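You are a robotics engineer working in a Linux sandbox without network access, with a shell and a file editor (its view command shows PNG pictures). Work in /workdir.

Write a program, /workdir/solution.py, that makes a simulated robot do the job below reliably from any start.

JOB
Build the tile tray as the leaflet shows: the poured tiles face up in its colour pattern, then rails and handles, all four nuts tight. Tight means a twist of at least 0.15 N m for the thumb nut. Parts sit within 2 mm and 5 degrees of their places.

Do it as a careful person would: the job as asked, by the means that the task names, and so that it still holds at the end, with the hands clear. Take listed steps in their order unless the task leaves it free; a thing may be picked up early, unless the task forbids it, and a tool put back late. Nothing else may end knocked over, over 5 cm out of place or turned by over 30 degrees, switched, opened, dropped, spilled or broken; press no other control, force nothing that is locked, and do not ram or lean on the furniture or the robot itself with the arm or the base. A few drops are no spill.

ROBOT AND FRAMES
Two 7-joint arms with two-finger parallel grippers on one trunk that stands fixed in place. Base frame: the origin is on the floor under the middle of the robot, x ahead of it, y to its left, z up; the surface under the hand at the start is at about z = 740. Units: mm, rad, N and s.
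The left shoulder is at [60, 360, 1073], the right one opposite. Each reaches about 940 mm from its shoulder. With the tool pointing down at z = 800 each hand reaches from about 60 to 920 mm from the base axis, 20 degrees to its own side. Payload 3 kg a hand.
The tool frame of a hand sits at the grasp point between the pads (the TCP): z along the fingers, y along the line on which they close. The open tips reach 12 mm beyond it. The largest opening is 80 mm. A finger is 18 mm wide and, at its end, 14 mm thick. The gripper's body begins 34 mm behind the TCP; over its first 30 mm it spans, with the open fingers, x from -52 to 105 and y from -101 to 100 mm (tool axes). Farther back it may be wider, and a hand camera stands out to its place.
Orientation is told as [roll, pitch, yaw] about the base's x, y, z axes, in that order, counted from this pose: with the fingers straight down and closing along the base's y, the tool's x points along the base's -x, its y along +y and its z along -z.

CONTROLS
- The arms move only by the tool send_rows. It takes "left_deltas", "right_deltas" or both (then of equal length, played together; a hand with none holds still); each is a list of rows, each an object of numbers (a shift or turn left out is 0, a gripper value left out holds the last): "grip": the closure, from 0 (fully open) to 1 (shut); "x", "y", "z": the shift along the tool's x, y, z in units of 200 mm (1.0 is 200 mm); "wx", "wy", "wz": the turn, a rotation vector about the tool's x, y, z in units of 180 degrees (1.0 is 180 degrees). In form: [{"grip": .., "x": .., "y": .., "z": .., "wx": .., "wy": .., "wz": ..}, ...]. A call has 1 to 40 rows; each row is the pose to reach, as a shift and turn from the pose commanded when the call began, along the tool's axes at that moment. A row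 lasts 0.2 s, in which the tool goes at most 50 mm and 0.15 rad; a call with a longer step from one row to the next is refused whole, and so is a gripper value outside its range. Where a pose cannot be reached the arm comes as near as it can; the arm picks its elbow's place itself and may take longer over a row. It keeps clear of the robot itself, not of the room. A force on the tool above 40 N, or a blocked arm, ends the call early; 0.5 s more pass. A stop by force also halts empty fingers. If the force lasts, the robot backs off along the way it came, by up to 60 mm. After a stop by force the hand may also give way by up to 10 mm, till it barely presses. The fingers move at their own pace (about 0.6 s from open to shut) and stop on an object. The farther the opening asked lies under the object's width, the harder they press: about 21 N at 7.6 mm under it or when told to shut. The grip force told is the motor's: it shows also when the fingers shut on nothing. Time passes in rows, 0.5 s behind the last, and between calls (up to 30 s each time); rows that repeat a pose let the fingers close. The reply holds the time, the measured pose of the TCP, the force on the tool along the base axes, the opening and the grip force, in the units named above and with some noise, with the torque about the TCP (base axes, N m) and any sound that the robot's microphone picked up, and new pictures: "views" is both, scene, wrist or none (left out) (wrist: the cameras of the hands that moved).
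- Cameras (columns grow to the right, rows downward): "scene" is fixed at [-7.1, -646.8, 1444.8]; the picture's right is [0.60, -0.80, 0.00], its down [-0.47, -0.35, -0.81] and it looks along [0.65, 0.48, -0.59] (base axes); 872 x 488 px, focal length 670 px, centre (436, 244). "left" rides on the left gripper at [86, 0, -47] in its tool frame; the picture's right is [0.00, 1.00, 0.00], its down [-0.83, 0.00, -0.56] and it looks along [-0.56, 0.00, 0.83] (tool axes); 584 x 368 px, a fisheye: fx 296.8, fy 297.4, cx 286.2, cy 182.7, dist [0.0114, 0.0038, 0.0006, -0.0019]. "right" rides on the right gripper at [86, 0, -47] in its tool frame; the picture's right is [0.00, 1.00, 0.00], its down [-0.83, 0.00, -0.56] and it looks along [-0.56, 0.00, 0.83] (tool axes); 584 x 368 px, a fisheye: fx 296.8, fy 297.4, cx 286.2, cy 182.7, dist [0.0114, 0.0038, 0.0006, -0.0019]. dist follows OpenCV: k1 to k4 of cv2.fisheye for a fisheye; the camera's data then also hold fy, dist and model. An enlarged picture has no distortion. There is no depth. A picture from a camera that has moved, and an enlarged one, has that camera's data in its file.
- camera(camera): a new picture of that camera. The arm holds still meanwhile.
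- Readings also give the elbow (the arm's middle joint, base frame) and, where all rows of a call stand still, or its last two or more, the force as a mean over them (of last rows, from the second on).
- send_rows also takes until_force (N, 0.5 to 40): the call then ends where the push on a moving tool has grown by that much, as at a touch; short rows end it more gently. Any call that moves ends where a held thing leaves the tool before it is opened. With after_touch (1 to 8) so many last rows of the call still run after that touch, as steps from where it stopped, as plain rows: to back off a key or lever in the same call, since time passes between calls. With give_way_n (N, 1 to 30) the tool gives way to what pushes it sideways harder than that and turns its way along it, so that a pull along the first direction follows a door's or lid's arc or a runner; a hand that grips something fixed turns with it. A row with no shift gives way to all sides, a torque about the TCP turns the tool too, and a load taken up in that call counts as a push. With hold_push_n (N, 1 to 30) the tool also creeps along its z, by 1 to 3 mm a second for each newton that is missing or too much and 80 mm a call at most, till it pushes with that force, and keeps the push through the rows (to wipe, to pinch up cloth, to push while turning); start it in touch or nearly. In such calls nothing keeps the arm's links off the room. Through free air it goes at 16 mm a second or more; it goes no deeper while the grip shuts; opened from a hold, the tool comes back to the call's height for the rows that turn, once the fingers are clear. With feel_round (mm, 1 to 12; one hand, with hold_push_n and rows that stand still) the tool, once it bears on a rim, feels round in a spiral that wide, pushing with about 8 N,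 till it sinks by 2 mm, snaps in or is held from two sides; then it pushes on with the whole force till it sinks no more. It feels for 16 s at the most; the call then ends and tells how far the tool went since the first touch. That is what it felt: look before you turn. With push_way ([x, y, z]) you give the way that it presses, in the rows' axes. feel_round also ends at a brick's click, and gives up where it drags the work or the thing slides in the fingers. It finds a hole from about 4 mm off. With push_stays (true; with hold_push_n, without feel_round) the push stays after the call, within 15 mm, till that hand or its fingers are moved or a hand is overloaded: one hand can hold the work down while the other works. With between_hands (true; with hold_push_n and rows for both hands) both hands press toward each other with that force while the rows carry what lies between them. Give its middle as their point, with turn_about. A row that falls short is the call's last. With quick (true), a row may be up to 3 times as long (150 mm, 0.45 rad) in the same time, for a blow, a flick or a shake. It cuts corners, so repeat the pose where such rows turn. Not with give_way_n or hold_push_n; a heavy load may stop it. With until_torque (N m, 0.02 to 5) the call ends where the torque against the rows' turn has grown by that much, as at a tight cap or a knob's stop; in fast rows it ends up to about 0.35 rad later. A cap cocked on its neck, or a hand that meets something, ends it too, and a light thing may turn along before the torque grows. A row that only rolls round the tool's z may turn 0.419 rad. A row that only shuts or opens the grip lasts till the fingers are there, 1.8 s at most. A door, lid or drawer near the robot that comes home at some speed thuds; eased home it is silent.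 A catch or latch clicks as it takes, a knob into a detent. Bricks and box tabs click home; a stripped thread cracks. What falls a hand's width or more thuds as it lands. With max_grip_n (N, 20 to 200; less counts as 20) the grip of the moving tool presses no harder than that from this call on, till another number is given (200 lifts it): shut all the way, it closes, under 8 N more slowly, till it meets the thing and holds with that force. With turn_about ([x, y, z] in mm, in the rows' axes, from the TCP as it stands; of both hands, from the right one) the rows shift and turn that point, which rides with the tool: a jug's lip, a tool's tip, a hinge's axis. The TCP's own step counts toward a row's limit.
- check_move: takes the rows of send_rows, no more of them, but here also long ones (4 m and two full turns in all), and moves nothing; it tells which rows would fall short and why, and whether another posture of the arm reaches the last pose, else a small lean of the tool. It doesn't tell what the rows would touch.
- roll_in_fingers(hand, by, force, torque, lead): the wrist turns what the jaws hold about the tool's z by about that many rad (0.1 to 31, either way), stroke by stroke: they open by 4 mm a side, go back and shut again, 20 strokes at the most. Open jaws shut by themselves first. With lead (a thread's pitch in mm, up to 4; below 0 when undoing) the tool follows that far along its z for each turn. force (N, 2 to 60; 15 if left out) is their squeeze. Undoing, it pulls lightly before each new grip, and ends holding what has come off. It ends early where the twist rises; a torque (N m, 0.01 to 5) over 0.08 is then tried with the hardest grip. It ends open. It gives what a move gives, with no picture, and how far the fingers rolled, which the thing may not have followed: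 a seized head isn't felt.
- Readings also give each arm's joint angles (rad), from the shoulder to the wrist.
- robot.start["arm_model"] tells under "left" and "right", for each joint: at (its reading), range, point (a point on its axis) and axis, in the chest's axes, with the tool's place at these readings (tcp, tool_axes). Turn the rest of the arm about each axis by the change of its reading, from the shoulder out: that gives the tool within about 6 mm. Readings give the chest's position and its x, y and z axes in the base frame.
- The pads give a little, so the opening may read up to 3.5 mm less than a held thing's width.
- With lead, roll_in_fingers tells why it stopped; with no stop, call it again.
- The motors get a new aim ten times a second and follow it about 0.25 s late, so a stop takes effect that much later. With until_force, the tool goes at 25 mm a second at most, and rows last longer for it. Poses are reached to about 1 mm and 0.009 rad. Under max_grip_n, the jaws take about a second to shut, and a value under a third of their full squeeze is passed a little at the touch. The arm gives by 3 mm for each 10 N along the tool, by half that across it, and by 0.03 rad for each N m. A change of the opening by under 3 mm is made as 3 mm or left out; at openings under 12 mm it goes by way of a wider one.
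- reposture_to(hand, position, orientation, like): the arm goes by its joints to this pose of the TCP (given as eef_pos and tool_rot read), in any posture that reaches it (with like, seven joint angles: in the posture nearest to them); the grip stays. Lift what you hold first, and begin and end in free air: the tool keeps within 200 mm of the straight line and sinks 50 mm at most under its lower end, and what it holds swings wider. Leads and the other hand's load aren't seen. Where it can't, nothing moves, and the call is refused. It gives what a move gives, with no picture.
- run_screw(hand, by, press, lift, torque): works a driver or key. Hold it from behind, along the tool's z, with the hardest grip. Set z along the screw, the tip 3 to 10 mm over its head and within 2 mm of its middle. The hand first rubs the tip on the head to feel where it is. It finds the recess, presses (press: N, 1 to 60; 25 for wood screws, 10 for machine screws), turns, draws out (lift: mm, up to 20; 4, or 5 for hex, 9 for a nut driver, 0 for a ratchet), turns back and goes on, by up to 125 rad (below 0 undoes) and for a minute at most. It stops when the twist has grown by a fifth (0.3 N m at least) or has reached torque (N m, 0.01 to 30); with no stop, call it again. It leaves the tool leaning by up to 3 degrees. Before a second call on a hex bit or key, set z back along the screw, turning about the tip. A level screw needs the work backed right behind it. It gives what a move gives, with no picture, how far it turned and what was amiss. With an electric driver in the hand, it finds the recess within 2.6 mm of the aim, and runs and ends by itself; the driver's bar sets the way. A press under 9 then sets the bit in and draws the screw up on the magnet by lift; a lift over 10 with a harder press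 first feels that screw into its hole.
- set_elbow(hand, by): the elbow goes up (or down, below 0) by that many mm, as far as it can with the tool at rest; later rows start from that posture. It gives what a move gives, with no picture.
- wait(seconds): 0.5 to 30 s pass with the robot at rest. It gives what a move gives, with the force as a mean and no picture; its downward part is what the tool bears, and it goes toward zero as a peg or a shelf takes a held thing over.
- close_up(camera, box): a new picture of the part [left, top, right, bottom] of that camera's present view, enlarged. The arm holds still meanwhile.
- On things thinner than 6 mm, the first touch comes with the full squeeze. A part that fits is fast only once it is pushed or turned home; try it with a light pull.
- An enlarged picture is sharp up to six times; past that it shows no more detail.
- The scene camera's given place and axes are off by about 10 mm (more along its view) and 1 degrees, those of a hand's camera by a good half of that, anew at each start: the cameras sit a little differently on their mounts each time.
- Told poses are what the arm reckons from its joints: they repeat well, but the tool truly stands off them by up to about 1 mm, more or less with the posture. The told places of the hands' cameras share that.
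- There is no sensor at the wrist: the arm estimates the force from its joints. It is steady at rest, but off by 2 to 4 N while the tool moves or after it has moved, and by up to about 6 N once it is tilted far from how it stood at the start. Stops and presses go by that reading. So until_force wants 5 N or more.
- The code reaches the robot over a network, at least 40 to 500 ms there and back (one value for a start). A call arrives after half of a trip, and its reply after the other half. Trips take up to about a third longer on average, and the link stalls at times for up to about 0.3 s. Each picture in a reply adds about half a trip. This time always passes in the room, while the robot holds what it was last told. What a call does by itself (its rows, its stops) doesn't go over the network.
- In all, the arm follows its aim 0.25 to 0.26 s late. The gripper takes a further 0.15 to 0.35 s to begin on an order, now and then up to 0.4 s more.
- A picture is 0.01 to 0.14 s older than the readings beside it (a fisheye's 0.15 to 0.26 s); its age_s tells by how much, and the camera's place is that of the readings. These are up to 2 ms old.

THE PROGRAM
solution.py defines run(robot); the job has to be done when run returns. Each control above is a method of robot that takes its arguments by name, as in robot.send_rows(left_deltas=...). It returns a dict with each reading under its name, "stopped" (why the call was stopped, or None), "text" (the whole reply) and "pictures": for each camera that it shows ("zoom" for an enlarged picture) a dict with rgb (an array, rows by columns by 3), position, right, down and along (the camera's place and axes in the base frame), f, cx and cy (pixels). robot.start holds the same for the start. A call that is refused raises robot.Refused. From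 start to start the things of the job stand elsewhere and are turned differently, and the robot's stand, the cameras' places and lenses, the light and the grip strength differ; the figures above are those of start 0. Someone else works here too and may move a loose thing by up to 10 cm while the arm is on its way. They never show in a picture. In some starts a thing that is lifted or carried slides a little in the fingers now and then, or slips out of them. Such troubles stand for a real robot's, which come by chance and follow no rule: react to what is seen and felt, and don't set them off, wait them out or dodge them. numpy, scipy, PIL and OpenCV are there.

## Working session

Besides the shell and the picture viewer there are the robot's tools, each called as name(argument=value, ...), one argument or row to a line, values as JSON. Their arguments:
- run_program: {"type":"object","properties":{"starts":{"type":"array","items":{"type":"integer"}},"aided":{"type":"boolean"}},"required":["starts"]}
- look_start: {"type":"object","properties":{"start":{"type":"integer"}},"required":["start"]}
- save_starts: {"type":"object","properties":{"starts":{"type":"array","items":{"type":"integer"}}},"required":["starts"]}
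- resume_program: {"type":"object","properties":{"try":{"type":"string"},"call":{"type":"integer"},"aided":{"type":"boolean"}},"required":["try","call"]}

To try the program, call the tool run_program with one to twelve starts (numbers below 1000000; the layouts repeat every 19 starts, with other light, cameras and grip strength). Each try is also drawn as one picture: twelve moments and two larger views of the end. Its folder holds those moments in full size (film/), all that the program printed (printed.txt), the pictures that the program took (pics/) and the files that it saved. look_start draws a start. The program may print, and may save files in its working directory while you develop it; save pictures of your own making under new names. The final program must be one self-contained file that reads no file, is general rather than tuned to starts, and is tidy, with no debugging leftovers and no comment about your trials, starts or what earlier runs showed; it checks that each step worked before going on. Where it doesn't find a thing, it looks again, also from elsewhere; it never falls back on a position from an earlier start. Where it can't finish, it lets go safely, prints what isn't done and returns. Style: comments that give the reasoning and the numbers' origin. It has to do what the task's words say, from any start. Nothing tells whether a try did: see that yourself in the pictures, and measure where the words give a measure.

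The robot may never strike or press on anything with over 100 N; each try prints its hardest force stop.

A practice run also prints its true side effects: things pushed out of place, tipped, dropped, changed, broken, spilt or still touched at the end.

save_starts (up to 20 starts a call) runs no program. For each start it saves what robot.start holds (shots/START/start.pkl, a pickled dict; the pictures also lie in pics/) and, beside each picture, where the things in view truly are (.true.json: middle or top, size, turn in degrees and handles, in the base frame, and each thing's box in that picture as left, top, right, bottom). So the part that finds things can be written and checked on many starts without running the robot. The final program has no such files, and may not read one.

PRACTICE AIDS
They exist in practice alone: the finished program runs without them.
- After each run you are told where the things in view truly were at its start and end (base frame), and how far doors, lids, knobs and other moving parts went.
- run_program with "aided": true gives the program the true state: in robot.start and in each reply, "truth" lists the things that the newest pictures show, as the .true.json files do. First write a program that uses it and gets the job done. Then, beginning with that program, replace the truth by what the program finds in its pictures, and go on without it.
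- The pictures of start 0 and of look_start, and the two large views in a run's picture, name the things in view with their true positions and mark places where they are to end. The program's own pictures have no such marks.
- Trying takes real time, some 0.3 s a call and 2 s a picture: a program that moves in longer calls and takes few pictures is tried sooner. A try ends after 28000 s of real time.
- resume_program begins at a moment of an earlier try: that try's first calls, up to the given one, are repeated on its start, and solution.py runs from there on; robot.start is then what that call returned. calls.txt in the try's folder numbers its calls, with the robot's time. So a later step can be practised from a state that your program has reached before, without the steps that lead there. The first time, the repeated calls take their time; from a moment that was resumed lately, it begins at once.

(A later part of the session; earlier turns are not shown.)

```bash
cd /workdir && wc -l src/* && cat src/0_head.py src/a_geometry.py src/b_parts.py src/c_camera.py
```

```text
    32 src/0_head.py
   147 src/a_geometry.py
   136 src/b_parts.py
   237 src/c_camera.py
   344 src/d_table.py
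   210 src/e_arm.py
   342 src/f_plan.py
   702 src/g_job.py
  2150 total
"""Builds the poured tile tray."""

import itertools
from collections import Counter, namedtuple
from functools import cached_property, lru_cache

import cv2
import numpy as np
from scipy import ndimage
from scipy.optimize import least_squares
from scipy.spatial.transform import Rotation

# Typical colours of each material as the hand cameras show them: facing up, in shade, and
# further ones such as pale marbling or glare. Only their ratios to the table's are used.
PALETTE = {
    "table": ((105, 135, 108), (105, 135, 108), (45, 60, 46), (70, 92, 72), (165, 188, 162)),
    "wood": ((185, 148, 92), (125, 103, 52)),
    "white": ((193, 190, 175), (150, 147, 130), (125, 122, 115), (240, 236, 218)),
    "walnut": ((125, 88, 64), (62, 48, 34)),
    "strap": ((58, 56, 54), (32, 33, 30), (80, 78, 76)),
    "brass": ((160, 130, 42), (160, 130, 42), (215, 172, 62), (110, 95, 25), (240, 215, 110)),
    "orange": ((215, 130, 60), (215, 130, 60), (160, 85, 35)),
    "magenta": ((190, 65, 110), (190, 65, 110), (205, 130, 155), (120, 30, 65)),
    "teal": ((55, 145, 148), (55, 145, 148), (125, 180, 178), (25, 85, 90)),
    "purple": ((110, 72, 150), (110, 72, 150), (150, 125, 175), (60, 40, 100)),
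    # These only serve to predict edges: no pixel is sorted under them.
    "steel": ((175, 172, 162), (175, 172, 162)),
    "hole": ((25, 17, 12), (25, 17, 12)),
    "paper": ((200, 195, 180), (200, 195, 180)),
    "robot": ((60, 60, 60), (60, 60, 60)),
}
MATERIAL = {name: number for number, name in enumerate(PALETTE)}
# ----------------------------------------------------------------------------
# Poses (4 x 4 matrices, mm)
# ----------------------------------------------------------------------------

# The tool's axes with the fingers straight down and closing along the base's y.
DOWN = np.diag([-1.0, 1.0, -1.0])
UP = np.array([0.0, 0.0, 1.0])


def frame(position=(0, 0, 0), axes=None):
    pose = np.eye(4)
    pose[:3, 3] = position
    if axes is not None:
        pose[:3, :3] = axes
    return pose


def turn(vector):
    """The rotation matrix of a rotation vector."""
    return cv2.Rodrigues(np.asarray(vector, float))[0]


def turn_of(axes):
    """The rotation vector of a rotation matrix."""
    return Rotation.from_matrix(axes).as_rotvec()


def level(x, y, z, yaw=0.0):
    """The pose of a thing that lies level."""
    return frame((x, y, z), turn((0, 0, yaw)))


def upright(position, yaw=0.0, pitch=0.0):
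    """A tool pose. At yaw 0 the camera is on the robot's side of the fingers;
    a positive pitch raises the camera and makes it look down more steeply."""
    return frame(position, turn((0, 0, yaw)) @ turn((0, pitch, 0)) @ DOWN)


def inverse(pose):
    return frame(-pose[:3, :3].T @ pose[:3, 3], pose[:3, :3].T)


def apply(pose, points):
    return np.asarray(points, float) @ pose[:3, :3].T + pose[:3, 3]


def shifted(pose, shift):
    return frame(pose[:3, 3] + shift, pose[:3, :3])


def raised(pose, height):
    return shifted(pose, UP * height)


def yaw_of(pose):
    return np.arctan2(pose[1, 0], pose[0, 0])


def tilt_of(pose):
    return np.arccos(np.clip(pose[2, 2], -1, 1))


def wrap(angle, period=2 * np.pi):
    return (angle + period / 2) % period - period / 2


def unit(vector):
    return vector / np.maximum(np.linalg.norm(vector, axis=-1, keepdims=True), 1e-9)


def apart(a, b):
    """The level distance between two poses."""
    return float(np.linalg.norm(a[:2, 3] - b[:2, 3]))


# ----------------------------------------------------------------------------
# Shapes: lists of convex solids whose faces carry a material
# ----------------------------------------------------------------------------

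class Solid:
    """A convex body between two rings of corners."""

    def __init__(self, first, second, material):
        count = len(first)
        self.corners = np.vstack([first, second]).astype(float)
        faces = [[i, (i + 1) % count, count + (i + 1) % count, count + i] for i in range(count)]
        faces += [list(range(count)), list(range(count, 2 * count))]
        self.material = material
        self.middle = self.corners.mean(0)
        self.radius = np.linalg.norm(self.corners - self.middle, axis=1).max()
        planes, faces_at = [], {}
        for index, face in enumerate(faces):
            ring = self.corners[face]
            normal = unit(np.cross(ring, np.roll(ring, -1, 0)).sum(0))
            normal *= np.sign(normal @ (ring[0] - self.middle))
            planes.append([*normal, normal @ ring[0]])
            for pair in zip(face, face[1:] + face[:1]):
                faces_at.setdefault(tuple(sorted(pair)), []).append(index)
        self.planes = np.array(planes)
        self.edges = np.array(list(faces_at))
        self.edge_faces = np.array(list(faces_at.values()))

    def moved(self, pose):
        return Solid(*np.split(apply(pose, self.corners), 2), self.material)

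    def looks(self, pose):
        """For each face its row of TINTS: faces that don't point up lie in shade."""
        return 2 * MATERIAL[self.material] + (self.planes[:, :3] @ pose[2, :3] < 0.5)

    def entry(self, eye, rays):
        """How far each ray goes till it enters (inf if it misses), and through which face."""
        slope = rays @ self.planes[:, :3].T
        slope[np.abs(slope) < 1e-9] = 1e-9
        reach = (self.planes[:, 3] - self.planes[:, :3] @ eye) / slope
        entering = np.where(slope < 0, reach, -np.inf)
        near, far = entering.max(1), np.where(slope > 0, reach, np.inf).min(1)
        return np.where((near < far) & (near > 0), near, np.inf), entering.argmax(1)

    def top(self, pose, spots, margin):
        """The height of the solid, grown by `margin`, over level spots (-inf beside it)."""
        normals = self.planes[:, :3] @ pose[:3, :3].T
        sideways = np.linalg.norm(normals[:, :2], axis=1)
        room = self.planes[:, 3] + normals @ pose[:3, 3] + margin * sideways - spots @ normals[:, :2].T
        rise = np.where(np.abs(normals[:, 2]) < 1e-6, 1e-6, normals[:, 2])
        top, bottom = (room / rise)[:, rise > 0].min(1), (room / rise)[:, rise < 0].max(1)
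        return np.where(top >= bottom, top, -np.inf)


def prism(outline, z0, z1, material, taper=1.0):
    outline = np.asarray(outline, float)
    middle = outline.mean(0)
    return Solid(np.insert(outline, 2, z0, 1), np.insert(middle + (outline - middle) * taper, 2, z1, 1), material)


def rectangle(length, width, x=0.0, y=0.0):
    return np.array([[-1, -1], [1, -1], [1, 1], [-1, 1]]) * [length / 2, width / 2] + [x, y]


def circle(diameter, x=0.0, y=0.0, count=20):
    angles = np.arange(count) * 2 * np.pi / count
    return np.column_stack([np.cos(angles), np.sin(angles)]) * diameter / 2 + [x, y]


def extruded(profile, axis, start, end, material):
    """A bar along x (axis 0) or y (axis 1) with a profile given as (across, z)."""
    profile = np.asarray(profile, float)
    return Solid(np.insert(profile, axis, start, 1), np.insert(profile, axis, end, 1), material)


# ----------------------------------------------------------------------------
# The kit, as measured in calibrated close-ups. Each part's origin is the middle of
# its underside, with x along its length.
# ----------------------------------------------------------------------------

TABLE_Z = 740.0
FLOOR = 12.0                 # the base board's top over the table: 10 mm on 2 mm feet
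PITCH = 53.0                 # of the pockets; 4 mm ridges leave 49 mm for a 48 mm tile
STUD_X, STUD_Y, STUD_TOP = 119.0, 93.0, 41.0
TILE_WIDTH, TILE_HEIGHT = 48.0, 8.4
RAIL_HEIGHT, HANDLE_HEIGHT, HANDLE_FOOT, BAR_WIDTH = 16.0, 35.5, 4.0, 18.0
NUT_WIDTH, NUT_HEIGHT = 21.0, 15.0
STUDS = [level(end * STUD_X, side * STUD_Y, 0) for end, side in ((-1, 1), (1, -1), (1, 1), (-1, -1))]
TIP = 12.0                   # the fingertips reach this far beyond the TCP

# The leaflet's rows in the order of its steps 2 to 4, each from left to right. Half a turn
# of the tray gives the same pattern, so either long side may count as the back.
PATTERN = (("orange", "magenta", "teal", "purple"),
           ("magenta", "teal", "teal", "magenta"),
           ("purple", "teal", "magenta", "orange"))
COLOURS = ("orange", "magenta", "teal", "purple")


def tray_shape():
    floor = FLOOR - 0.2
    shape = [prism(rectangle(257.8, 204.2), 1.7, floor, "wood")]
    ridge = np.array([[-2, 0], [2, 0], [2, 4.2], [1, 5.9], [-1, 5.9], [-2, 4.2]]) + [0, floor]
    for line in np.arange(-2, 2.1) * PITCH:
        shape.append(extruded(ridge + [line, 0], 1, -1.5 * PITCH - 2, 1.5 * PITCH + 2, "white"))
    for line in np.arange(-1.5, 1.6) * PITCH:
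        shape.append(extruded(ridge + [line, 0], 0, -2 * PITCH - 2, 2 * PITCH + 2, "white"))
    for end in (-1, 1):
        shape.append(prism(rectangle(19, 166, end * 119.3), floor, FLOOR + 14.5, "walnut"))
    return shape + [solid.moved(stud) for stud in STUDS for solid in stud_shape()]


def stud_shape():
    outline = circle(6.0, count=12)
    return [prism(outline, FLOOR - 0.2, STUD_TOP - 1.7, "steel"),
            prism(outline, STUD_TOP - 1.7, STUD_TOP - 0.2, "steel", taper=0.6)]


def tile_shape(colour):
    corner = np.array([[24, 21.8], [23.35, 23.35], [21.8, 24]])
    outline = np.vstack([corner @ turn((0, 0, quarter * np.pi / 2))[:2, :2].T for quarter in range(4)])
    return [prism(outline, 0.2, TILE_HEIGHT - 0.6, "white"), prism(outline, TILE_HEIGHT - 0.6, TILE_HEIGHT, colour)]


def rail_shape():
    holes = [prism(circle(7.6, end * STUD_X, 0, 16), -0.02, RAIL_HEIGHT - 0.08, "hole") for end in (-1, 1)]
    return [prism(rectangle(257.6, 17.7), 0, RAIL_HEIGHT - 0.1, "walnut"), *holes]


def handle_shape():
    shape = [prism(rectangle(100, 17.8), HANDLE_HEIGHT - 5, HANDLE_HEIGHT, "strap")]
    for end in (-1, 1):
        riser = np.array([[59.9, HANDLE_FOOT], [53.9, HANDLE_FOOT], [42.8, 34.5], [49.8, 34.5]]) * [end, 1]
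        shape.append(prism(rectangle(47.6, 17.8, end * 77.7), 0, HANDLE_FOOT, "strap"))
        shape.append(extruded(riser, 1, -8.9, 8.9, "strap"))
    return shape


def nut_shape():
    return [prism(circle(19.8, count=24), 0, 0.5, "brass", taper=20.8 / 19.8),
            prism(circle(20.8, count=24), 0.5, 12.8, "brass"), prism(circle(17.8, count=24), 12.8, 15, "brass")]


def leaflet_shape(lean):
    """The sheet, 420 x 300 mm, with the room above its stand's foot, which reaches 195 mm back.
    The origin is the middle of its lower edge, y points backwards."""
    return [extruded([[0, 0], [195, 0], [195, 5], [300 * np.sin(lean), 300 * np.cos(lean)]], 0, -210, 210, "paper")]


@lru_cache(maxsize=None)
def finger_shape(gap):
    """What the hand hides from its own camera, in the tool's frame and a little oversize."""
    shape = [prism(rectangle(90, 210), -90, -31, "robot")]
    for side in (-1, 1):
        for profile in ([[0, 12.3], [15, 12.3], [15, -7], [0, -7]], [[8, -3], [15, -3], [28, -20], [28, -40], [8, -40]]):
            shape.append(extruded((np.array(profile) + [gap / 2, 0]) * [side, 1], 0, -11, 11, "robot"))
    return shape


SHAPES = {"tray": tray_shape(), "rail": rail_shape(), "handle": handle_shape(), "nut": nut_shape(),
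          "leaflet": leaflet_shape(np.radians(25)), **{colour: tile_shape(colour) for colour in COLOURS}}
# A part that slips from the fingers may land on another face, and then counts as a kind of its own:
# the part that it is, and that part's pose in its frame. A fallen handle's origin lies between its
# feet, and a fallen nut's cap faces along x.
FALLEN = {
    "fallen rail": ("rail", frame((0, -RAIL_HEIGHT / 2, 8.85), turn((-np.pi / 2, 0, 0)))),
    "fallen handle": ("handle", frame((0, -HANDLE_FOOT / 2, 8.9), turn((-np.pi / 2, 0, 0)))),
    "fallen nut": ("nut", frame((-NUT_HEIGHT / 2, 0, 10.4), turn((0, np.pi / 2, 0)))),
    "upturned nut": ("nut", frame((0, 0, NUT_HEIGHT), turn((0, np.pi, 0)))),
}
SHAPES.update({fallen: [solid.moved(pose) for solid in SHAPES[kind]] for fallen, (kind, pose) in FALLEN.items()})
CORNERS = {kind: np.vstack([solid.corners for solid in shape]) for kind, shape in SHAPES.items()}


def part_of(kind):
    return FALLEN[kind][0] if kind in FALLEN else kind


def is_bar(kind):
    return part_of(kind) in ("rail", "handle")


@lru_cache(maxsize=None)
def masking_shape(kind):
    """A box, 4 mm oversize, that covers a held part in pictures."""
    length, width, height = CORNERS[kind].max(0)
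    return [prism(rectangle(2 * length + 8, 2 * width + 8), -4, height + 4, "robot")]


class Place(namedtuple("Place", "kind x y z yaw")):
    """Where a part belongs, in the tray's frame."""

    @property
    def pose(self):
        return level(*self[1:])


# In the leaflet's order: the tiles row by row, the side rails, the handles, the nuts.
PLACES = (
    [Place(colour, (column - 1.5) * PITCH, (1 - row) * PITCH, FLOOR, 0)
     for row, colours in enumerate(PATTERN) for column, colour in enumerate(colours)]
    + [Place("rail", 0, side * STUD_Y, FLOOR, 0) for side in (1, -1)]
    + [Place("handle", end * STUD_X, 0, FLOOR + RAIL_HEIGHT, np.pi / 2) for end in (-1, 1)]
    + [Place("nut", *stud[:2, 3], FLOOR + RAIL_HEIGHT + HANDLE_FOOT, 0) for stud in STUDS])


@lru_cache(maxsize=None)
def assembly(places):
    """The tray with the parts of these places, as one shape."""
    return SHAPES["tray"] + [solid.moved(place.pose) for place in places for solid in SHAPES[place.kind]]
# ----------------------------------------------------------------------------
# Pictures
# ----------------------------------------------------------------------------

DARK = 15.0  # added to each colour channel, so that grain in the dark counts for little


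class View:
    """A hand camera's picture, with the tool's pose and opening at that moment."""

    def __init__(self, picture, tool, mount, gap, green=None):
        self.rgb = np.ascontiguousarray(picture["rgb"])
        self.green = green  # the table's colour in this camera
        self.size = np.array(self.rgb.shape[1::-1])
        self.focal = np.array([picture["f"], picture.get("fy", picture["f"])], float)
        self.centre = np.array([picture["cx"], picture["cy"]], float)
        self.dist = np.asarray(picture["dist"], float) if picture.get("model") == "fisheye" else None
        self.tool = tool
        self.hand = [(finger_shape(round(gap)), tool)]  # the bodies that ride with the camera
        self.pose = tool @ mount  # the camera's

    @property
    def eye(self):
        return self.pose[:3, 3]

    def _bend(self, angle):
        square, k = angle * angle, self.dist
        return 1 + square * (k[0] + square * (k[1] + square * (k[2] + square * k[3])))

    def project(self, points):
        local = (np.asarray(points, float) - self.eye) @ self.pose[:3, :3]
        if self.dist is None:
            scale = 1 / np.maximum(local[..., 2], 1e-3)
        else:
            radius = np.hypot(local[..., 0], local[..., 1]) + 1e-9
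            angle = np.minimum(np.arctan2(radius, local[..., 2]), 1.6)
            scale = angle * self._bend(angle) / radius
        return local[..., :2] * scale[..., None] * self.focal + self.centre

    def rays(self, pixels):
        flat = (np.asarray(pixels, float) - self.centre) / self.focal
        if self.dist is None:
            ahead = np.ones(flat.shape[:-1])
        else:
            bent = angle = np.hypot(flat[..., 0], flat[..., 1]) + 1e-9
            for _ in range(3):
                angle = bent / self._bend(angle)
            ahead = bent / np.tan(angle)
        return unit(np.concatenate([flat, ahead[..., None]], -1)) @ self.pose[:3, :3].T

    def on_level(self, pixels, z):
        rays = self.rays(pixels)
        return self.eye + rays * ((z - self.eye[2]) / np.minimum(rays[..., 2], -1e-3))[..., None]

    def shows(self, pixels, margin=2):
        inside = np.all((pixels >= margin) & (pixels <= self.size - 1 - margin), -1)
        if self.dist is not None:  # a fisheye's corners are black beyond about 325 px
            inside &= np.linalg.norm(pixels - self.centre, axis=-1) < 318 - margin
        return inside

    def colours(self, pixels):
        pixels = np.asarray(pixels, np.float32)
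        return cv2.remap(self.rgb, pixels[..., 0], pixels[..., 1], cv2.INTER_LINEAR,
                         borderMode=cv2.BORDER_REPLICATE)

    def table_colour(self):
        """The commonest colour on the table's middle: it tells the camera's colour cast."""
        pixels = self.project(np.mgrid[450:850:8, -600:600:8, :1].reshape(3, -1).T + UP * TABLE_Z)
        colours = self.colours(pixels[None, self.shows(pixels)])[0]
        hues = tint(colours)[:, :2]
        alike = np.linalg.norm(hues[::10, None] - hues, axis=-1) < 0.06
        return np.median(colours[alike[alike.sum(1).argmax()]], 0)

    @cached_property
    def materials(self):
        """For each pixel the material with the nearest typical colour."""
        smooth = cv2.GaussianBlur(self.rgb, (0, 0), 0.8)
        tints, green = tint(smooth), self.green
        for _ in range(3):  # the light differs from view to view
            near = np.linalg.norm((tints[::4, ::4] - tint(green))[..., :2], axis=-1) < 0.12
            if near.mean() > 0.05:
                green = np.median(smooth[::4, ::4][near], 0)
        numbers, colours = map(np.array, zip(*SORTED))
        typical = tint(np.minimum((colours + DARK) * (green + DARK) / (colours[0] + DARK) - DARK, 255))
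        return numbers[(2 * tints @ typical.T - (typical ** 2).sum(1)).argmax(-1)]


def tint(rgb):
    """Redness, blueness and (weighted low, since shadows change it) brightness, as logarithms:
    differences between two tints don't depend on a camera's exposure and colour cast."""
    logs = np.log(np.asarray(rgb, np.float32) + DARK)
    return np.stack([logs[..., 0] - logs[..., 1], logs[..., 2] - logs[..., 1], 0.35 * logs.mean(-1)], -1)


TINTS = tint([colours[:2] for colours in PALETTE.values()]).reshape(-1, 3)
SORTED = [(MATERIAL[name], colour) for name in list(PALETTE)[:MATERIAL["steel"]] for colour in PALETTE[name]]


# ----------------------------------------------------------------------------
# Fitting a shape's edges to a picture
# ----------------------------------------------------------------------------

def cast(scene, eye, rays):
    """Distance and look of the first thing along each ray; scene: (shape, pose) pairs."""
    depth = np.full(len(rays), np.inf)
    look = np.zeros(len(rays), int)  # the table's, where no shape is hit
    for shape, pose in scene:
        own_eye, own_rays = (eye - pose[:3, 3]) @ pose[:3, :3], rays @ pose[:3, :3]
        for solid in shape:
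            toward = solid.middle - own_eye
            near = np.flatnonzero(toward @ toward - (own_rays @ toward) ** 2 < solid.radius ** 2)
            if len(near):
                reach, face = solid.entry(own_eye, own_rays[near])
                first = reach < depth[near]
                depth[near[first]], look[near[first]] = reach[first], solid.looks(pose)[face[first]]
    return depth, look


class Outline:
    """Points on those edges of a shape that a view should show as a change of colour."""

    def __init__(self, view, shape, pose, around, spacing=5.0):
        eye = apply(inverse(pose), view.eye)
        points, tangents, owners = [], [], []
        for number, solid in enumerate(shape):
            front = (solid.planes[:, :3] @ eye > solid.planes[:, 3])[solid.edge_faces]
            looks = solid.looks(pose)[solid.edge_faces]
            wanted = (front[:, 0] != front[:, 1]) | (front.all(1) & (looks[:, 0] != looks[:, 1]))
            ends = solid.corners[solid.edges[wanted]]
            pixels = view.project(apply(pose, ends))
            counts = np.clip(np.round(np.linalg.norm(pixels[:, 1] - pixels[:, 0], axis=1) / spacing), 1, 120)
            for (a, b), count in zip(ends, counts.astype(int)):
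                shares = (np.arange(count) + 0.5) / count  # of the edge's length in the picture
                shares /= shares + (1 - shares) * np.linalg.norm(b - eye) / np.linalg.norm(a - eye)
                points.append(a + (b - a) * shares[:, None])
                tangents.append(np.tile(unit(b - a), (count, 1)))
                owners.append(np.full(count, number))
        points, tangents, owners = map(np.concatenate, (points, tangents, owners))
        world = apply(pose, points)
        pixels = view.project(world)
        along = unit(view.project(apply(pose, points + 0.1 * tangents)) - pixels)
        keep = view.shows(pixels, 5)
        points, owners, world, pixels, along = (a[keep] for a in (points, owners, world, pixels, along))
        normals = along[:, ::-1] * [1, -1]

        # What lies 1.5 px to either side tells which change to expect; fingers spoil a wider band.
        steps = np.array([0.0, -1.5, 1.5, -7.0, 7.0])[:, None, None]
        rays = view.rays(pixels + steps * normals).reshape(-1, 3)
        scene = [(shape, pose), *around, *view.hand]
        depth, look = (a.reshape(5, -1) for a in cast(scene, view.eye, rays))
        change = TINTS[look[2]] - TINTS[look[1]]
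        keep = ((depth[0] > np.linalg.norm(world - view.eye, axis=1) - 1.0)
                & (look // 2 != MATERIAL["robot"]).all(0)
                & (np.linalg.norm(change, axis=1) > 0.12))
        self.view, self.distances = view, np.linalg.norm(world[keep] - view.eye, axis=1)
        self.points, self.owners, self.pixels = points[keep], owners[keep], pixels[keep]
        self.normals, self.change = normals[keep], change[keep]

    def __len__(self):
        return len(self.points)

    def search(self, span):
        """Finds for each point the three likeliest edges within about `span` mm along its normal."""
        self.scale = self.view.focal[0] / np.median(self.distances)  # px per mm
        self.span = np.clip(span * self.scale, 3, 60)
        reach = int(np.ceil(1.3 * self.span)) + 3
        offsets = np.arange(-reach, reach + 1.0)
        line = self.pixels[:, None] + offsets[:, None] * self.normals[:, None]
        along = (self.normals[:, ::-1] * [1, -1])[:, None]
        profile = tint(np.mean([self.view.colours(line + side * along) for side in (-1.5, 0, 1.5)], 0))
        slope = ndimage.gaussian_filter1d(profile, 1.0, axis=1, order=1, mode="nearest")
        size = np.linalg.norm(self.change, axis=1)[:, None]
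        rise = np.maximum(np.einsum("nsc,nc->ns", slope, self.change) / size, 0)
        rise *= self.view.shows(line)
        # A blurred step of the expected size has a slope of about 0.3 of it per pixel.
        score = np.minimum(rise / (0.3 * size), 1) * (rise / (np.linalg.norm(slope, axis=2) + 1e-6)) ** 2
        before, here, after = rise[:, :-2], rise[:, 1:-1], rise[:, 2:]
        score = score[:, 1:-1] * ((here > before) & (here >= after))
        place = offsets[1:-1] + 0.5 * (before - after) / np.minimum(before - 2 * here + after, -1e-9)
        best = np.argsort(-score * np.exp(-0.5 * (offsets[1:-1] / reach) ** 2), axis=1)[:, :3]
        self.scores = np.take_along_axis(score, best, 1)
        self.offsets = np.clip(np.take_along_axis(place, best, 1), -reach, reach)

    def shift(self, pose):
        """How far along their normals the points move when the shape takes this pose (px)."""
        return ((self.view.project(apply(pose, self.points)) - self.pixels) * self.normals).sum(1)

    def pull(self, shift, narrow):
        """Toward which offset the edges near `shift` pull each point, and with what weight.
        As `narrow` goes from 0 to 1, "near" shrinks from the whole span to under a pixel."""
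        blur = (0.7 * self.span) ** (1 - narrow) * 0.8 ** narrow
        weights = self.scores ** 2 * np.exp(-0.5 * ((self.offsets - shift[:, None]) / blur) ** 2)
        total = weights.sum(1)
        # The points of one edge share its bias, so each counts as no surer than 1.5 mm.
        return (weights * self.offsets).sum(1) / (total + 1e-9), total / (total + 0.1) / (0.5 + (1.5 * self.scale) ** 2)

    def support(self, pose):
        """Which points have a clear edge within 1.5 px."""
        return ((np.abs(self.offsets - self.shift(pose)[:, None]) < 1.5) & (self.scores > 0.2)).any(1)


# How far a thing is likely to shift (mm) and turn (rad) along its own axes: a fit's prior.
ON_TABLE = np.array([20, 20, 0, 0, 0, 0.4])
CLOSE = np.array([20, 20, 0.7, 0, 0, 0.4])     # a close-up also shows the arm's error in height
ON_TOP = np.array([20, 20, 8, 0.35, 0.2, 0.4])  # a part that lies on other things
FREE = np.array([20, 20, 20, 0.4, 0.4, 0.4])


def nudged(pose, step):
    return pose @ frame(step[:3], turn(step[3:]))


def fit(view, shape, pose, around=(), freedom=ON_TABLE, spans=(4.0, 1.5), also=()):
    """Moves a shape onto its edges in a view (and `also` in further ones), searching `spans` (mm)
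    round it in turn. Returns the pose and the share of the expected edge that was found."""
    basis = np.diag(freedom)[np.flatnonzero(freedom)]
    first, total = pose, np.zeros(len(basis))
    for span in spans:
        outlines = [Outline(each, shape, pose, around) for each in (view, *also)]
        outlines = [outline for outline in outlines if len(outline) >= 8]
        if not outlines:
            return pose, 0.0
        slopes = []
        for outline in outlines:
            outline.search(span)
            slopes.append(np.column_stack([outline.shift(nudged(first, (total + 1e-3 * e) @ basis)) / 1e-3
                                           for e in np.eye(len(basis))]))
        step = np.zeros(len(basis))
        for share in np.repeat(np.linspace(0, 1, 7), 2):  # from a wide pull to a narrow one
            stiffness, force = np.eye(len(basis)), -total
            for outline, slope in zip(outlines, slopes):
                target, weight = outline.pull(slope @ step, share)
                stiffness, force = stiffness + slope.T * weight @ slope, force + slope.T * weight @ target
            step = np.linalg.solve(stiffness, force)
        total = total + step
        pose = nudged(first, total @ basis)
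    return pose, float(np.concatenate([outline.support(pose) for outline in outlines]).mean())
```

```bash
cd /workdir && cat src/d_table.py
```

```text
# ----------------------------------------------------------------------------
# Finding things
# ----------------------------------------------------------------------------

def ringed(z, length, width, x=0.0, y=0.0, ring=7.0, share=1.0):
    """A top face, and with a negative weight the band round it."""
    inner, outer = length * width, (length + 2 * ring) * (width + 2 * ring)
    against = 0.5 / (outer - inner)
    return [(z, rectangle(length, width, x, y), share * (1 + against * inner)),
            (z, rectangle(length + 2 * ring, width + 2 * ring, x, y), -share * against * outer)]


# What a thing looks like from above: (height, outline, weight) patches, and the yaws to try (degrees).
TEMPLATES = {
    "tray": (ringed(FLOOR, 258, 204, ring=12), range(0, 180, 4)),
    "leaflet": ([(0, rectangle(410, 20, 0, 12), 1.0), (0, rectangle(410, 14, 0, -9), -0.7),
                 (0, rectangle(14, 12, -224, 2), -0.3), (0, rectangle(14, 12, 224, 2), -0.3)], range(-136, -43, 2)),
    "rail": (ringed(RAIL_HEIGHT, 258, 18, ring=9), range(0, 180, 2)),
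    "handle": (ringed(HANDLE_HEIGHT, 100, 18, share=0.5) + ringed(HANDLE_FOOT, 42, 18, 81, share=0.25)
               + ringed(HANDLE_FOOT, 42, 18, -81, share=0.25), range(0, 180, 3)),
    "nut": (ringed(NUT_HEIGHT - 1, 17, 17, ring=9), [0]),
    **{colour: (ringed(TILE_HEIGHT, TILE_WIDTH, TILE_WIDTH), range(0, 90, 6)) for colour in COLOURS},
    "fallen rail": (ringed(BAR_WIDTH, 258, 16, ring=9), range(0, 180, 2)),
    "fallen handle": (ringed(BAR_WIDTH - 1, 100, 5, 0, 31, 12, 0.5) + ringed(BAR_WIDTH - 1, 44, 4, 80, 0, 12, 0.25)
                      + ringed(BAR_WIDTH - 1, 44, 4, -80, 0, 12, 0.25), range(0, 360, 2)),
    # From afar these pass for upright nuts: a close-up tells them apart.
    "fallen nut": (ringed(NUT_WIDTH - 2, 12, 12), []),
    "upturned nut": (ringed(NUT_HEIGHT - 1, 17, 17), []),
}
# The materials that speak for a thing: its own first, then those that blur and glare turn it into.
MARKS = {
    "tray": {"wood": 1, "walnut": 1, "orange": 1, "white": 0.6, "magenta": 0.8, "teal": 0.8, "purple": 0.8},
    "leaflet": {"white": 1},
    "rail": {"walnut": 1, "white": 0.6, "wood": 0.6},
    "handle": {"strap": 1, "white": 0.5},
    "nut": {"brass": 1, "wood": 0.6, "orange": 0.5},
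    "orange": {"orange": 1, "wood": 0.8, "walnut": 0.5, "white": 0.3},
    **{colour: {colour: 1, "white": 0.3} for colour in ("magenta", "teal", "purple")},
}
CELL = 3.0     # mm, of the plans in which templates are matched
RANGE = 640.0  # farther off, a fisheye's pixel covers over 2 mm and the view is too flat


@lru_cache(maxsize=None)
def kernels(kind, degrees):
    """A template turned by a yaw, as one correlation kernel for each height."""
    patches = TEMPLATES[kind][0]
    turned = [outline @ turn((0, 0, np.radians(degrees)))[:2, :2].T / CELL for _, outline, _ in patches]
    half = np.ceil(np.abs(np.vstack(turned)).max(0)).astype(int) + 1
    layers = {}
    for (z, _, weight), outline in zip(patches, turned):
        fine = np.zeros((2 * half[::-1] + 1) * 4, np.float32)
        cv2.fillConvexPoly(fine, np.round((outline + half + 0.5) * 4 - 0.5).astype(np.int32), 1)
        patch = cv2.resize(fine, None, fx=0.25, fy=0.25, interpolation=cv2.INTER_AREA)
        layers[z] = layers.get(z, 0) + patch * (weight / patch.sum())
    return layers


def plan(views, masks, low, high, z):
    """The mean of the views' masks, drawn from above at one height. NaN marks hidden pixels."""
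    x, y = np.meshgrid(np.arange(low[0], high[0], CELL), np.arange(low[1], high[1], CELL))
    total, count = np.zeros((2, *x.shape), np.float32)
    for view, mask in zip(views, masks):
        pixels = view.project(np.stack([x, y, np.full_like(x, z)], -1)).astype(np.float32)
        values = cv2.remap(mask.astype(np.float32), pixels[..., 0], pixels[..., 1], cv2.INTER_LINEAR)
        seen = view.shows(pixels) & ~np.isnan(values)
        total += np.where(seen, values, 0)
        count += seen
    return total / np.maximum(count, 1)


def matches(views, masks, kind, least):
    """Poses on the table at which a thing's template scores at least so much, the best first."""
    patches, yaws = TEMPLATES[kind]
    spots = np.vstack([view.on_level(np.argwhere(mask[::3, ::3] > 0.55)[:, ::-1] * 3, TABLE_Z + patches[0][0])
                       for view, mask in zip(views, masks)])[:, :2]
    if len(spots) < 4 or not yaws:
        return []
    low, high = spots.min(0) - 30, spots.max(0) + 30
    plans = {z: plan(views, masks, low, high, TABLE_Z + z) for z in kernels(kind, 0)}
    if plans[patches[0][0]].sum() * CELL ** 2 < least * cv2.contourArea(patches[0][1].astype(np.float32)):
        return []
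    best, best_yaw = np.zeros((2, *plans[patches[0][0]].shape))
    for yaw in yaws:
        score = sum(cv2.filter2D(plans[z], -1, kernel, borderType=cv2.BORDER_CONSTANT)
                    for z, kernel in kernels(kind, yaw).items())
        best_yaw[score > best] = yaw
        best = np.maximum(best, score)
    peaks = np.argwhere((best >= least) & (best == ndimage.maximum_filter(best, 7)))
    return [level(*(low + CELL * peak[::-1]), TABLE_Z, np.radians(best_yaw[tuple(peak)]))
            for peak in sorted(peaks, key=lambda peak: -best[tuple(peak)])[:12]]


@lru_cache(maxsize=None)
def face_points(kind):
    """Points spread over a thing's top faces."""
    steps = np.linspace(-0.8, 0.8, 5)
    return np.array([[*(outline.mean(0) + (outline[2] - outline.mean(0)) * (a, b)), z]
                     for z, outline, weight in TEMPLATES[kind][0] if weight > 0 for a in steps for b in steps])


def marked(view, kind):
    """For each pixel how much it speaks for a kind of thing."""
    return np.array([MARKS[part_of(kind)].get(name, 0.0) for name in PALETTE], np.float32)[view.materials]


def rail_kind(view, thing, around):
    """Which way a rail lies: its outline hardly tells, but a hole on top is a third as bright as the wood at most."""
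    darkest = []
    for end in (-1, 1):
        spots = apply(thing.pose, (np.mgrid[-20:5, -4:5, :1].reshape(3, -1).T + (STUD_X, 0, RAIL_HEIGHT)) * (end, 1, 1))
        pixels, depth = view.project(spots), cast([*around, *view.hand], view.eye, unit(spots - view.eye))[0]
        if view.shows(pixels).all() and (depth > np.linalg.norm(spots - view.eye, axis=1)).all():
            red = view.colours(pixels[None])[0, :, 0]
            darkest.append(np.percentile(red, 6) / np.median(red))
    note('  hole', '/'.join('%.2f' % x for x in darkest) or '-')  # dbg
    return thing.kind if not darkest else "rail" if min(darkest) < 0.65 else "fallen rail"


class Thing:
    """Something that lies level on the table, or else `on_top` of other things."""

    def __init__(self, kind, pose, on_top=False):
        self.kind, self.pose, self.on_top = kind, pose, on_top

    @property
    def body(self):
        return SHAPES[self.kind], self.pose

    @property
    def corners(self):
        return apply(self.pose, CORNERS[self.kind])

    @property
    def points(self):
        return np.vstack([self.corners, apply(self.pose, face_points(self.kind))])


class Relief:
    """The height of some bodies over each mm of the table, grown sideways by a margin."""

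    LOW, SIZE = np.array([100, -1000]), np.array([1200, 2000])

    def __init__(self, bodies, margin):
        self.heights = np.full(self.SIZE, TABLE_Z, np.float32)
        for shape, pose in bodies:
            for solid in shape:
                corners = apply(pose, solid.corners)[:, :2]
                (x0, y0), (x1, y1) = self.cells(corners.min(0) - margin), self.cells(corners.max(0) + margin) + 1
                tops = solid.top(pose, np.mgrid[x0:x1, y0:y1].reshape(2, -1).T + self.LOW, margin)
                patch = self.heights[x0:x1, y0:y1]
                np.maximum(patch, tops.reshape(patch.shape), out=patch)

    def fill(self, height):
        np.maximum(self.heights, TABLE_Z + height, out=self.heights)

    def cells(self, points):
        return np.clip(np.round(points[..., :2] - self.LOW).astype(int), 0, self.SIZE - 1)

    def under(self, points):
        cells = self.cells(points)
        return self.heights[cells[..., 0], cells[..., 1]]

    def clearance(self, points):
        """How far these points could still sink."""
        return float((points[..., 2] - self.under(points)).min())


class Table:
    """What is known to stand on the table, kept up to date from pictures."""

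    def __init__(self):
        self.outline = self.tray = self.leaflet = None
        self.loose, self.in_hand = [], []
        self.built = []  # the tray's filled places

    def bodies(self, *without):
        things = [thing for thing in (self.tray, self.leaflet, *self.loose) if thing and thing not in without]
        return ([thing.body for thing in things]
                + [(SHAPES[place.kind], self.tray.pose @ place.pose) for place in self.built if place not in without])

    def assembly(self, *without):
        """The tray with what is mounted on it, as one shape."""
        return assembly(tuple(place for place in self.built if place not in without))

    def relief(self, margin, *without):
        relief = Relief(self.bodies(*without), margin)
        if self.outline is not None:  # the wall stands right behind the table
            relief.heights[int(self.outline[:, 0].max() + 10 - Relief.LOW[0]):] = 2000
        return relief

    def inside(self, spots):
        """How far inside the table's edge these spots lie."""
        inward = unit(np.roll(self.outline, -1, 0) - self.outline)[:, ::-1] * [-1, 1]
        return (np.asarray(spots)[..., :2] @ inward.T - (self.outline * inward).sum(1)).min(-1)

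    def missing(self):
        """The kinds of which fewer are known than the kit has."""
        known = self.loose + self.in_hand + self.built
        return Counter(place.kind for place in PLACES) - Counter(part_of(part.kind) for part in known)

    def expected(self, view, bodies):
        """The material that every third pixel should show; "paper" also stands for all beyond
        the table, and "robot" for all that is too far off to judge."""
        width, height = view.size
        pixels = np.stack(np.meshgrid(np.arange(1, width + 2, 3), np.arange(1, height + 2, 3)), -1)
        materials = cast([*bodies, *view.hand], view.eye, view.rays(pixels).reshape(-1, 3))[1] // 2
        materials = materials.reshape(pixels.shape[:2])
        if self.outline is not None:
            spots = view.on_level(pixels, TABLE_Z + 8)
            materials[(materials == 0) & (self.inside(spots) < -8)] = MATERIAL["paper"]
            materials[np.linalg.norm(spots - view.eye, axis=-1) > RANGE] = MATERIAL["robot"]
        return materials

    @staticmethod
    def enlarged(view, coarse, grow=1):
        """A mask made from `expected`, grown by some of its cells and brought to the picture's size."""
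        coarse = ndimage.maximum_filter(coarse, 2 * grow + 1)
        return coarse.repeat(3, 0).repeat(3, 1)[:view.size[1], :view.size[0]]

    def unexplained(self, view, kind, expected):
        """For each pixel how much it speaks for a thing of this kind that isn't known yet.
        On the bare table all of the kind's marks count, on other things only its own material."""
        own = MATERIAL[next(iter(MARKS[part_of(kind)]))]
        mask = np.where(self.enlarged(view, (expected != 0) & (expected != MATERIAL["paper"])),
                        view.materials == own, marked(view, kind))
        mask *= ~self.enlarged(view, (expected == own) | (expected == MATERIAL["paper"]))
        return np.where(self.enlarged(view, expected == MATERIAL["robot"]), np.nan, mask)

    def find_outline(self, views):
        """The table's edge: the hull of the largest green patch."""
        self.outline, low, high = None, np.array([200, -1000]), np.array([1300, 1000])
        masks = [np.where(self.enlarged(view, self.expected(view, []) != 0), np.nan, view.materials == 0)
                 for view in views]
        green = cv2.morphologyEx((plan(views, masks, low, high, TABLE_Z) > 0.6).astype(np.uint8),
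                                 cv2.MORPH_OPEN, np.ones((7, 7), np.uint8))
        patches, count = ndimage.label(green)
        if count:
            cells = np.argwhere(patches == 1 + np.bincount(patches[patches > 0] - 1).argmax())[:, ::-1]
            self.outline = low + CELL * cv2.convexHull(cells.astype(np.int32))[:, 0]

    def find_large(self, views, kind):
        """The tray or the leaflet: the best match whose edges some view bears out."""
        masks = [self.unexplained(view, kind, self.expected(view, [])) for view in views]
        for pose in matches(views, masks, kind, 0.4):
            if self.inside(pose[:3, 3]) > 80:  # else it is the wall behind the table
                shape = self.assembly() if kind == "tray" else SHAPES[kind]
                fits = [fit(view, shape, pose, spans=(14, 8, 4, 2)) for view in views]
                found = [support * len(Outline(view, shape, pose, [])) for view, (pose, support) in zip(views, fits)]
                pose, support = fits[np.argmax(found)]
                if support > 0.5:
                    return Thing(kind, pose)
        return None

    @staticmethod
    def sight(view, thing, around):
        """The share of a thing's top that a view should show, and how much that part looks like it."""
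        points = apply(thing.pose, face_points(thing.kind))
        pixels, distances = view.project(points), np.linalg.norm(points - view.eye, axis=1)
        depth = cast([*around, thing.body, *view.hand], view.eye, unit(points - view.eye))[0]
        shown = view.shows(pixels, 4) & (depth > distances - 4) & (distances < RANGE)
        if not shown.any():
            return 0.0, 0.0
        columns, rows = pixels[shown].round().astype(int).T
        return shown.mean(), marked(view, thing.kind)[rows, columns].mean()

    def best_view(self, views, thing):
        """The nearest view with all of a thing in its frame and most of it unhidden, if any."""
        around, best, highest = self.bodies(thing), None, 0
        for view in views:
            shown = self.sight(view, thing, around)[0] * view.shows(view.project(thing.corners), 6).all()
            worth = shown / np.linalg.norm(view.eye - thing.pose[:3, 3])
            if shown > 0.7 and worth > highest:
                best, highest = view, worth
        return best

    def confirm(self, view, thing, spans, freedom=ON_TABLE, also=()):
        """Refits a thing; tells whether edges and colour bear it out there."""
        around = self.bodies(thing)
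        pose, support = fit(view, *thing.body, around, ON_TOP if thing.on_top else freedom, spans, also)
        shown, likeness = self.sight(view, Thing(thing.kind, pose), around)
        note('    confirm', thing.kind, pose[:3, 3], tilt_of(pose), support, shown, likeness) if thing.on_top else 0  # dbg
        # A nut's flanks mirror the table, teal is close to its green, and a fallen handle has
        # many edges between black and black: their outlines are faint.
        # On the tray's many colours it takes more likeness to be sure.
        if (shown < 0.3 or likeness < (0.65 if thing.on_top else 0.4)
                or support < {"nut": 0.25, "teal": 0.4, "handle": 0.45}.get(part_of(thing.kind), 0.55)):
            return False
        thing.pose = pose
        return True

    def observe(self, views):
        """Follows the loose parts that the views show, drops those that are gone and adds new ones."""
        for thing in list(self.loose):
            view = self.best_view(views, thing)
            if view is None:
                sights = [self.sight(view, thing, self.bodies(thing)) for view in views]
                gone = any(shown > 0.35 and likeness < 0.25 for shown, likeness in sights)
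            else:
                gone = not self.confirm(view, thing, (5, 2))
            if gone:
                self.loose.remove(thing)
        self.discover(views)

    def discover(self, views):
        for kind in filter(lambda kind: part_of(kind) in self.missing(), TEMPLATES):
            expected = [self.expected(view, self.bodies()) for view in views]
            masks = [self.unexplained(view, kind, materials) for view, materials in zip(views, expected)]
            for pose in matches(views, masks, kind, 0.35):
                if part_of(kind) in self.missing():
                    self.add(views, Thing(kind, pose))
            # The views disagree on where a part lies that has fallen on other things.
            for view, mask in zip(views, masks):
                for pose in matches([view], [mask], kind, 0.35) if part_of(kind) in self.missing() else ():
                    if part_of(kind) in self.missing():
                        any(self.add(views, thing) for thing in (Thing(kind, pose), *self.lifted(view, Thing(kind, pose))))

    def lifted(self, view, thing):
        """A match assumes the table's height. These lie on the same line of sight, on top of other things."""
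        relief, top = self.relief(0), apply(thing.pose, UP * TEMPLATES[thing.kind][0][0][0])
        for height in range(6, 45, 6):
            pose = shifted(thing.pose, (view.eye - top) * height / (view.eye - top)[2])
            ground = relief.under(apply(pose, face_points(thing.kind))) - TABLE_Z
            if np.percentile(ground, 40) - 3 < height < ground.max() + 3:
                yield Thing(thing.kind, pose, on_top=True)

    def add(self, views, thing):
        """Takes up a matched thing if a fit bears it out, there is room for it and it is none of the known ones."""
        view = self.best_view(views, thing)
        also = [other for other in views if other is not view and thing.on_top]
        if view is None or not self.confirm(view, thing, (14, 7, 3, 2) if thing.on_top else (9, 4, 2), also=also):
            return False
        rays = unit(apply(thing.pose, face_points(thing.kind)) - view.eye)
        alike = [body for body in self.bodies() for kind, shape in SHAPES.items()
                 if body[0] is shape and part_of(kind) == part_of(thing.kind)]
        if np.isfinite(cast(alike, view.eye, rays)[0]).mean() > 0.4:
            return True
        underside = apply(thing.pose, face_points(thing.kind) * (1, 1, 0))
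        if not thing.on_top and (self.relief(0).under(underside) > TABLE_Z + 3).mean() > 0.1:
            return False
        self.loose.append(thing)
        return True
```

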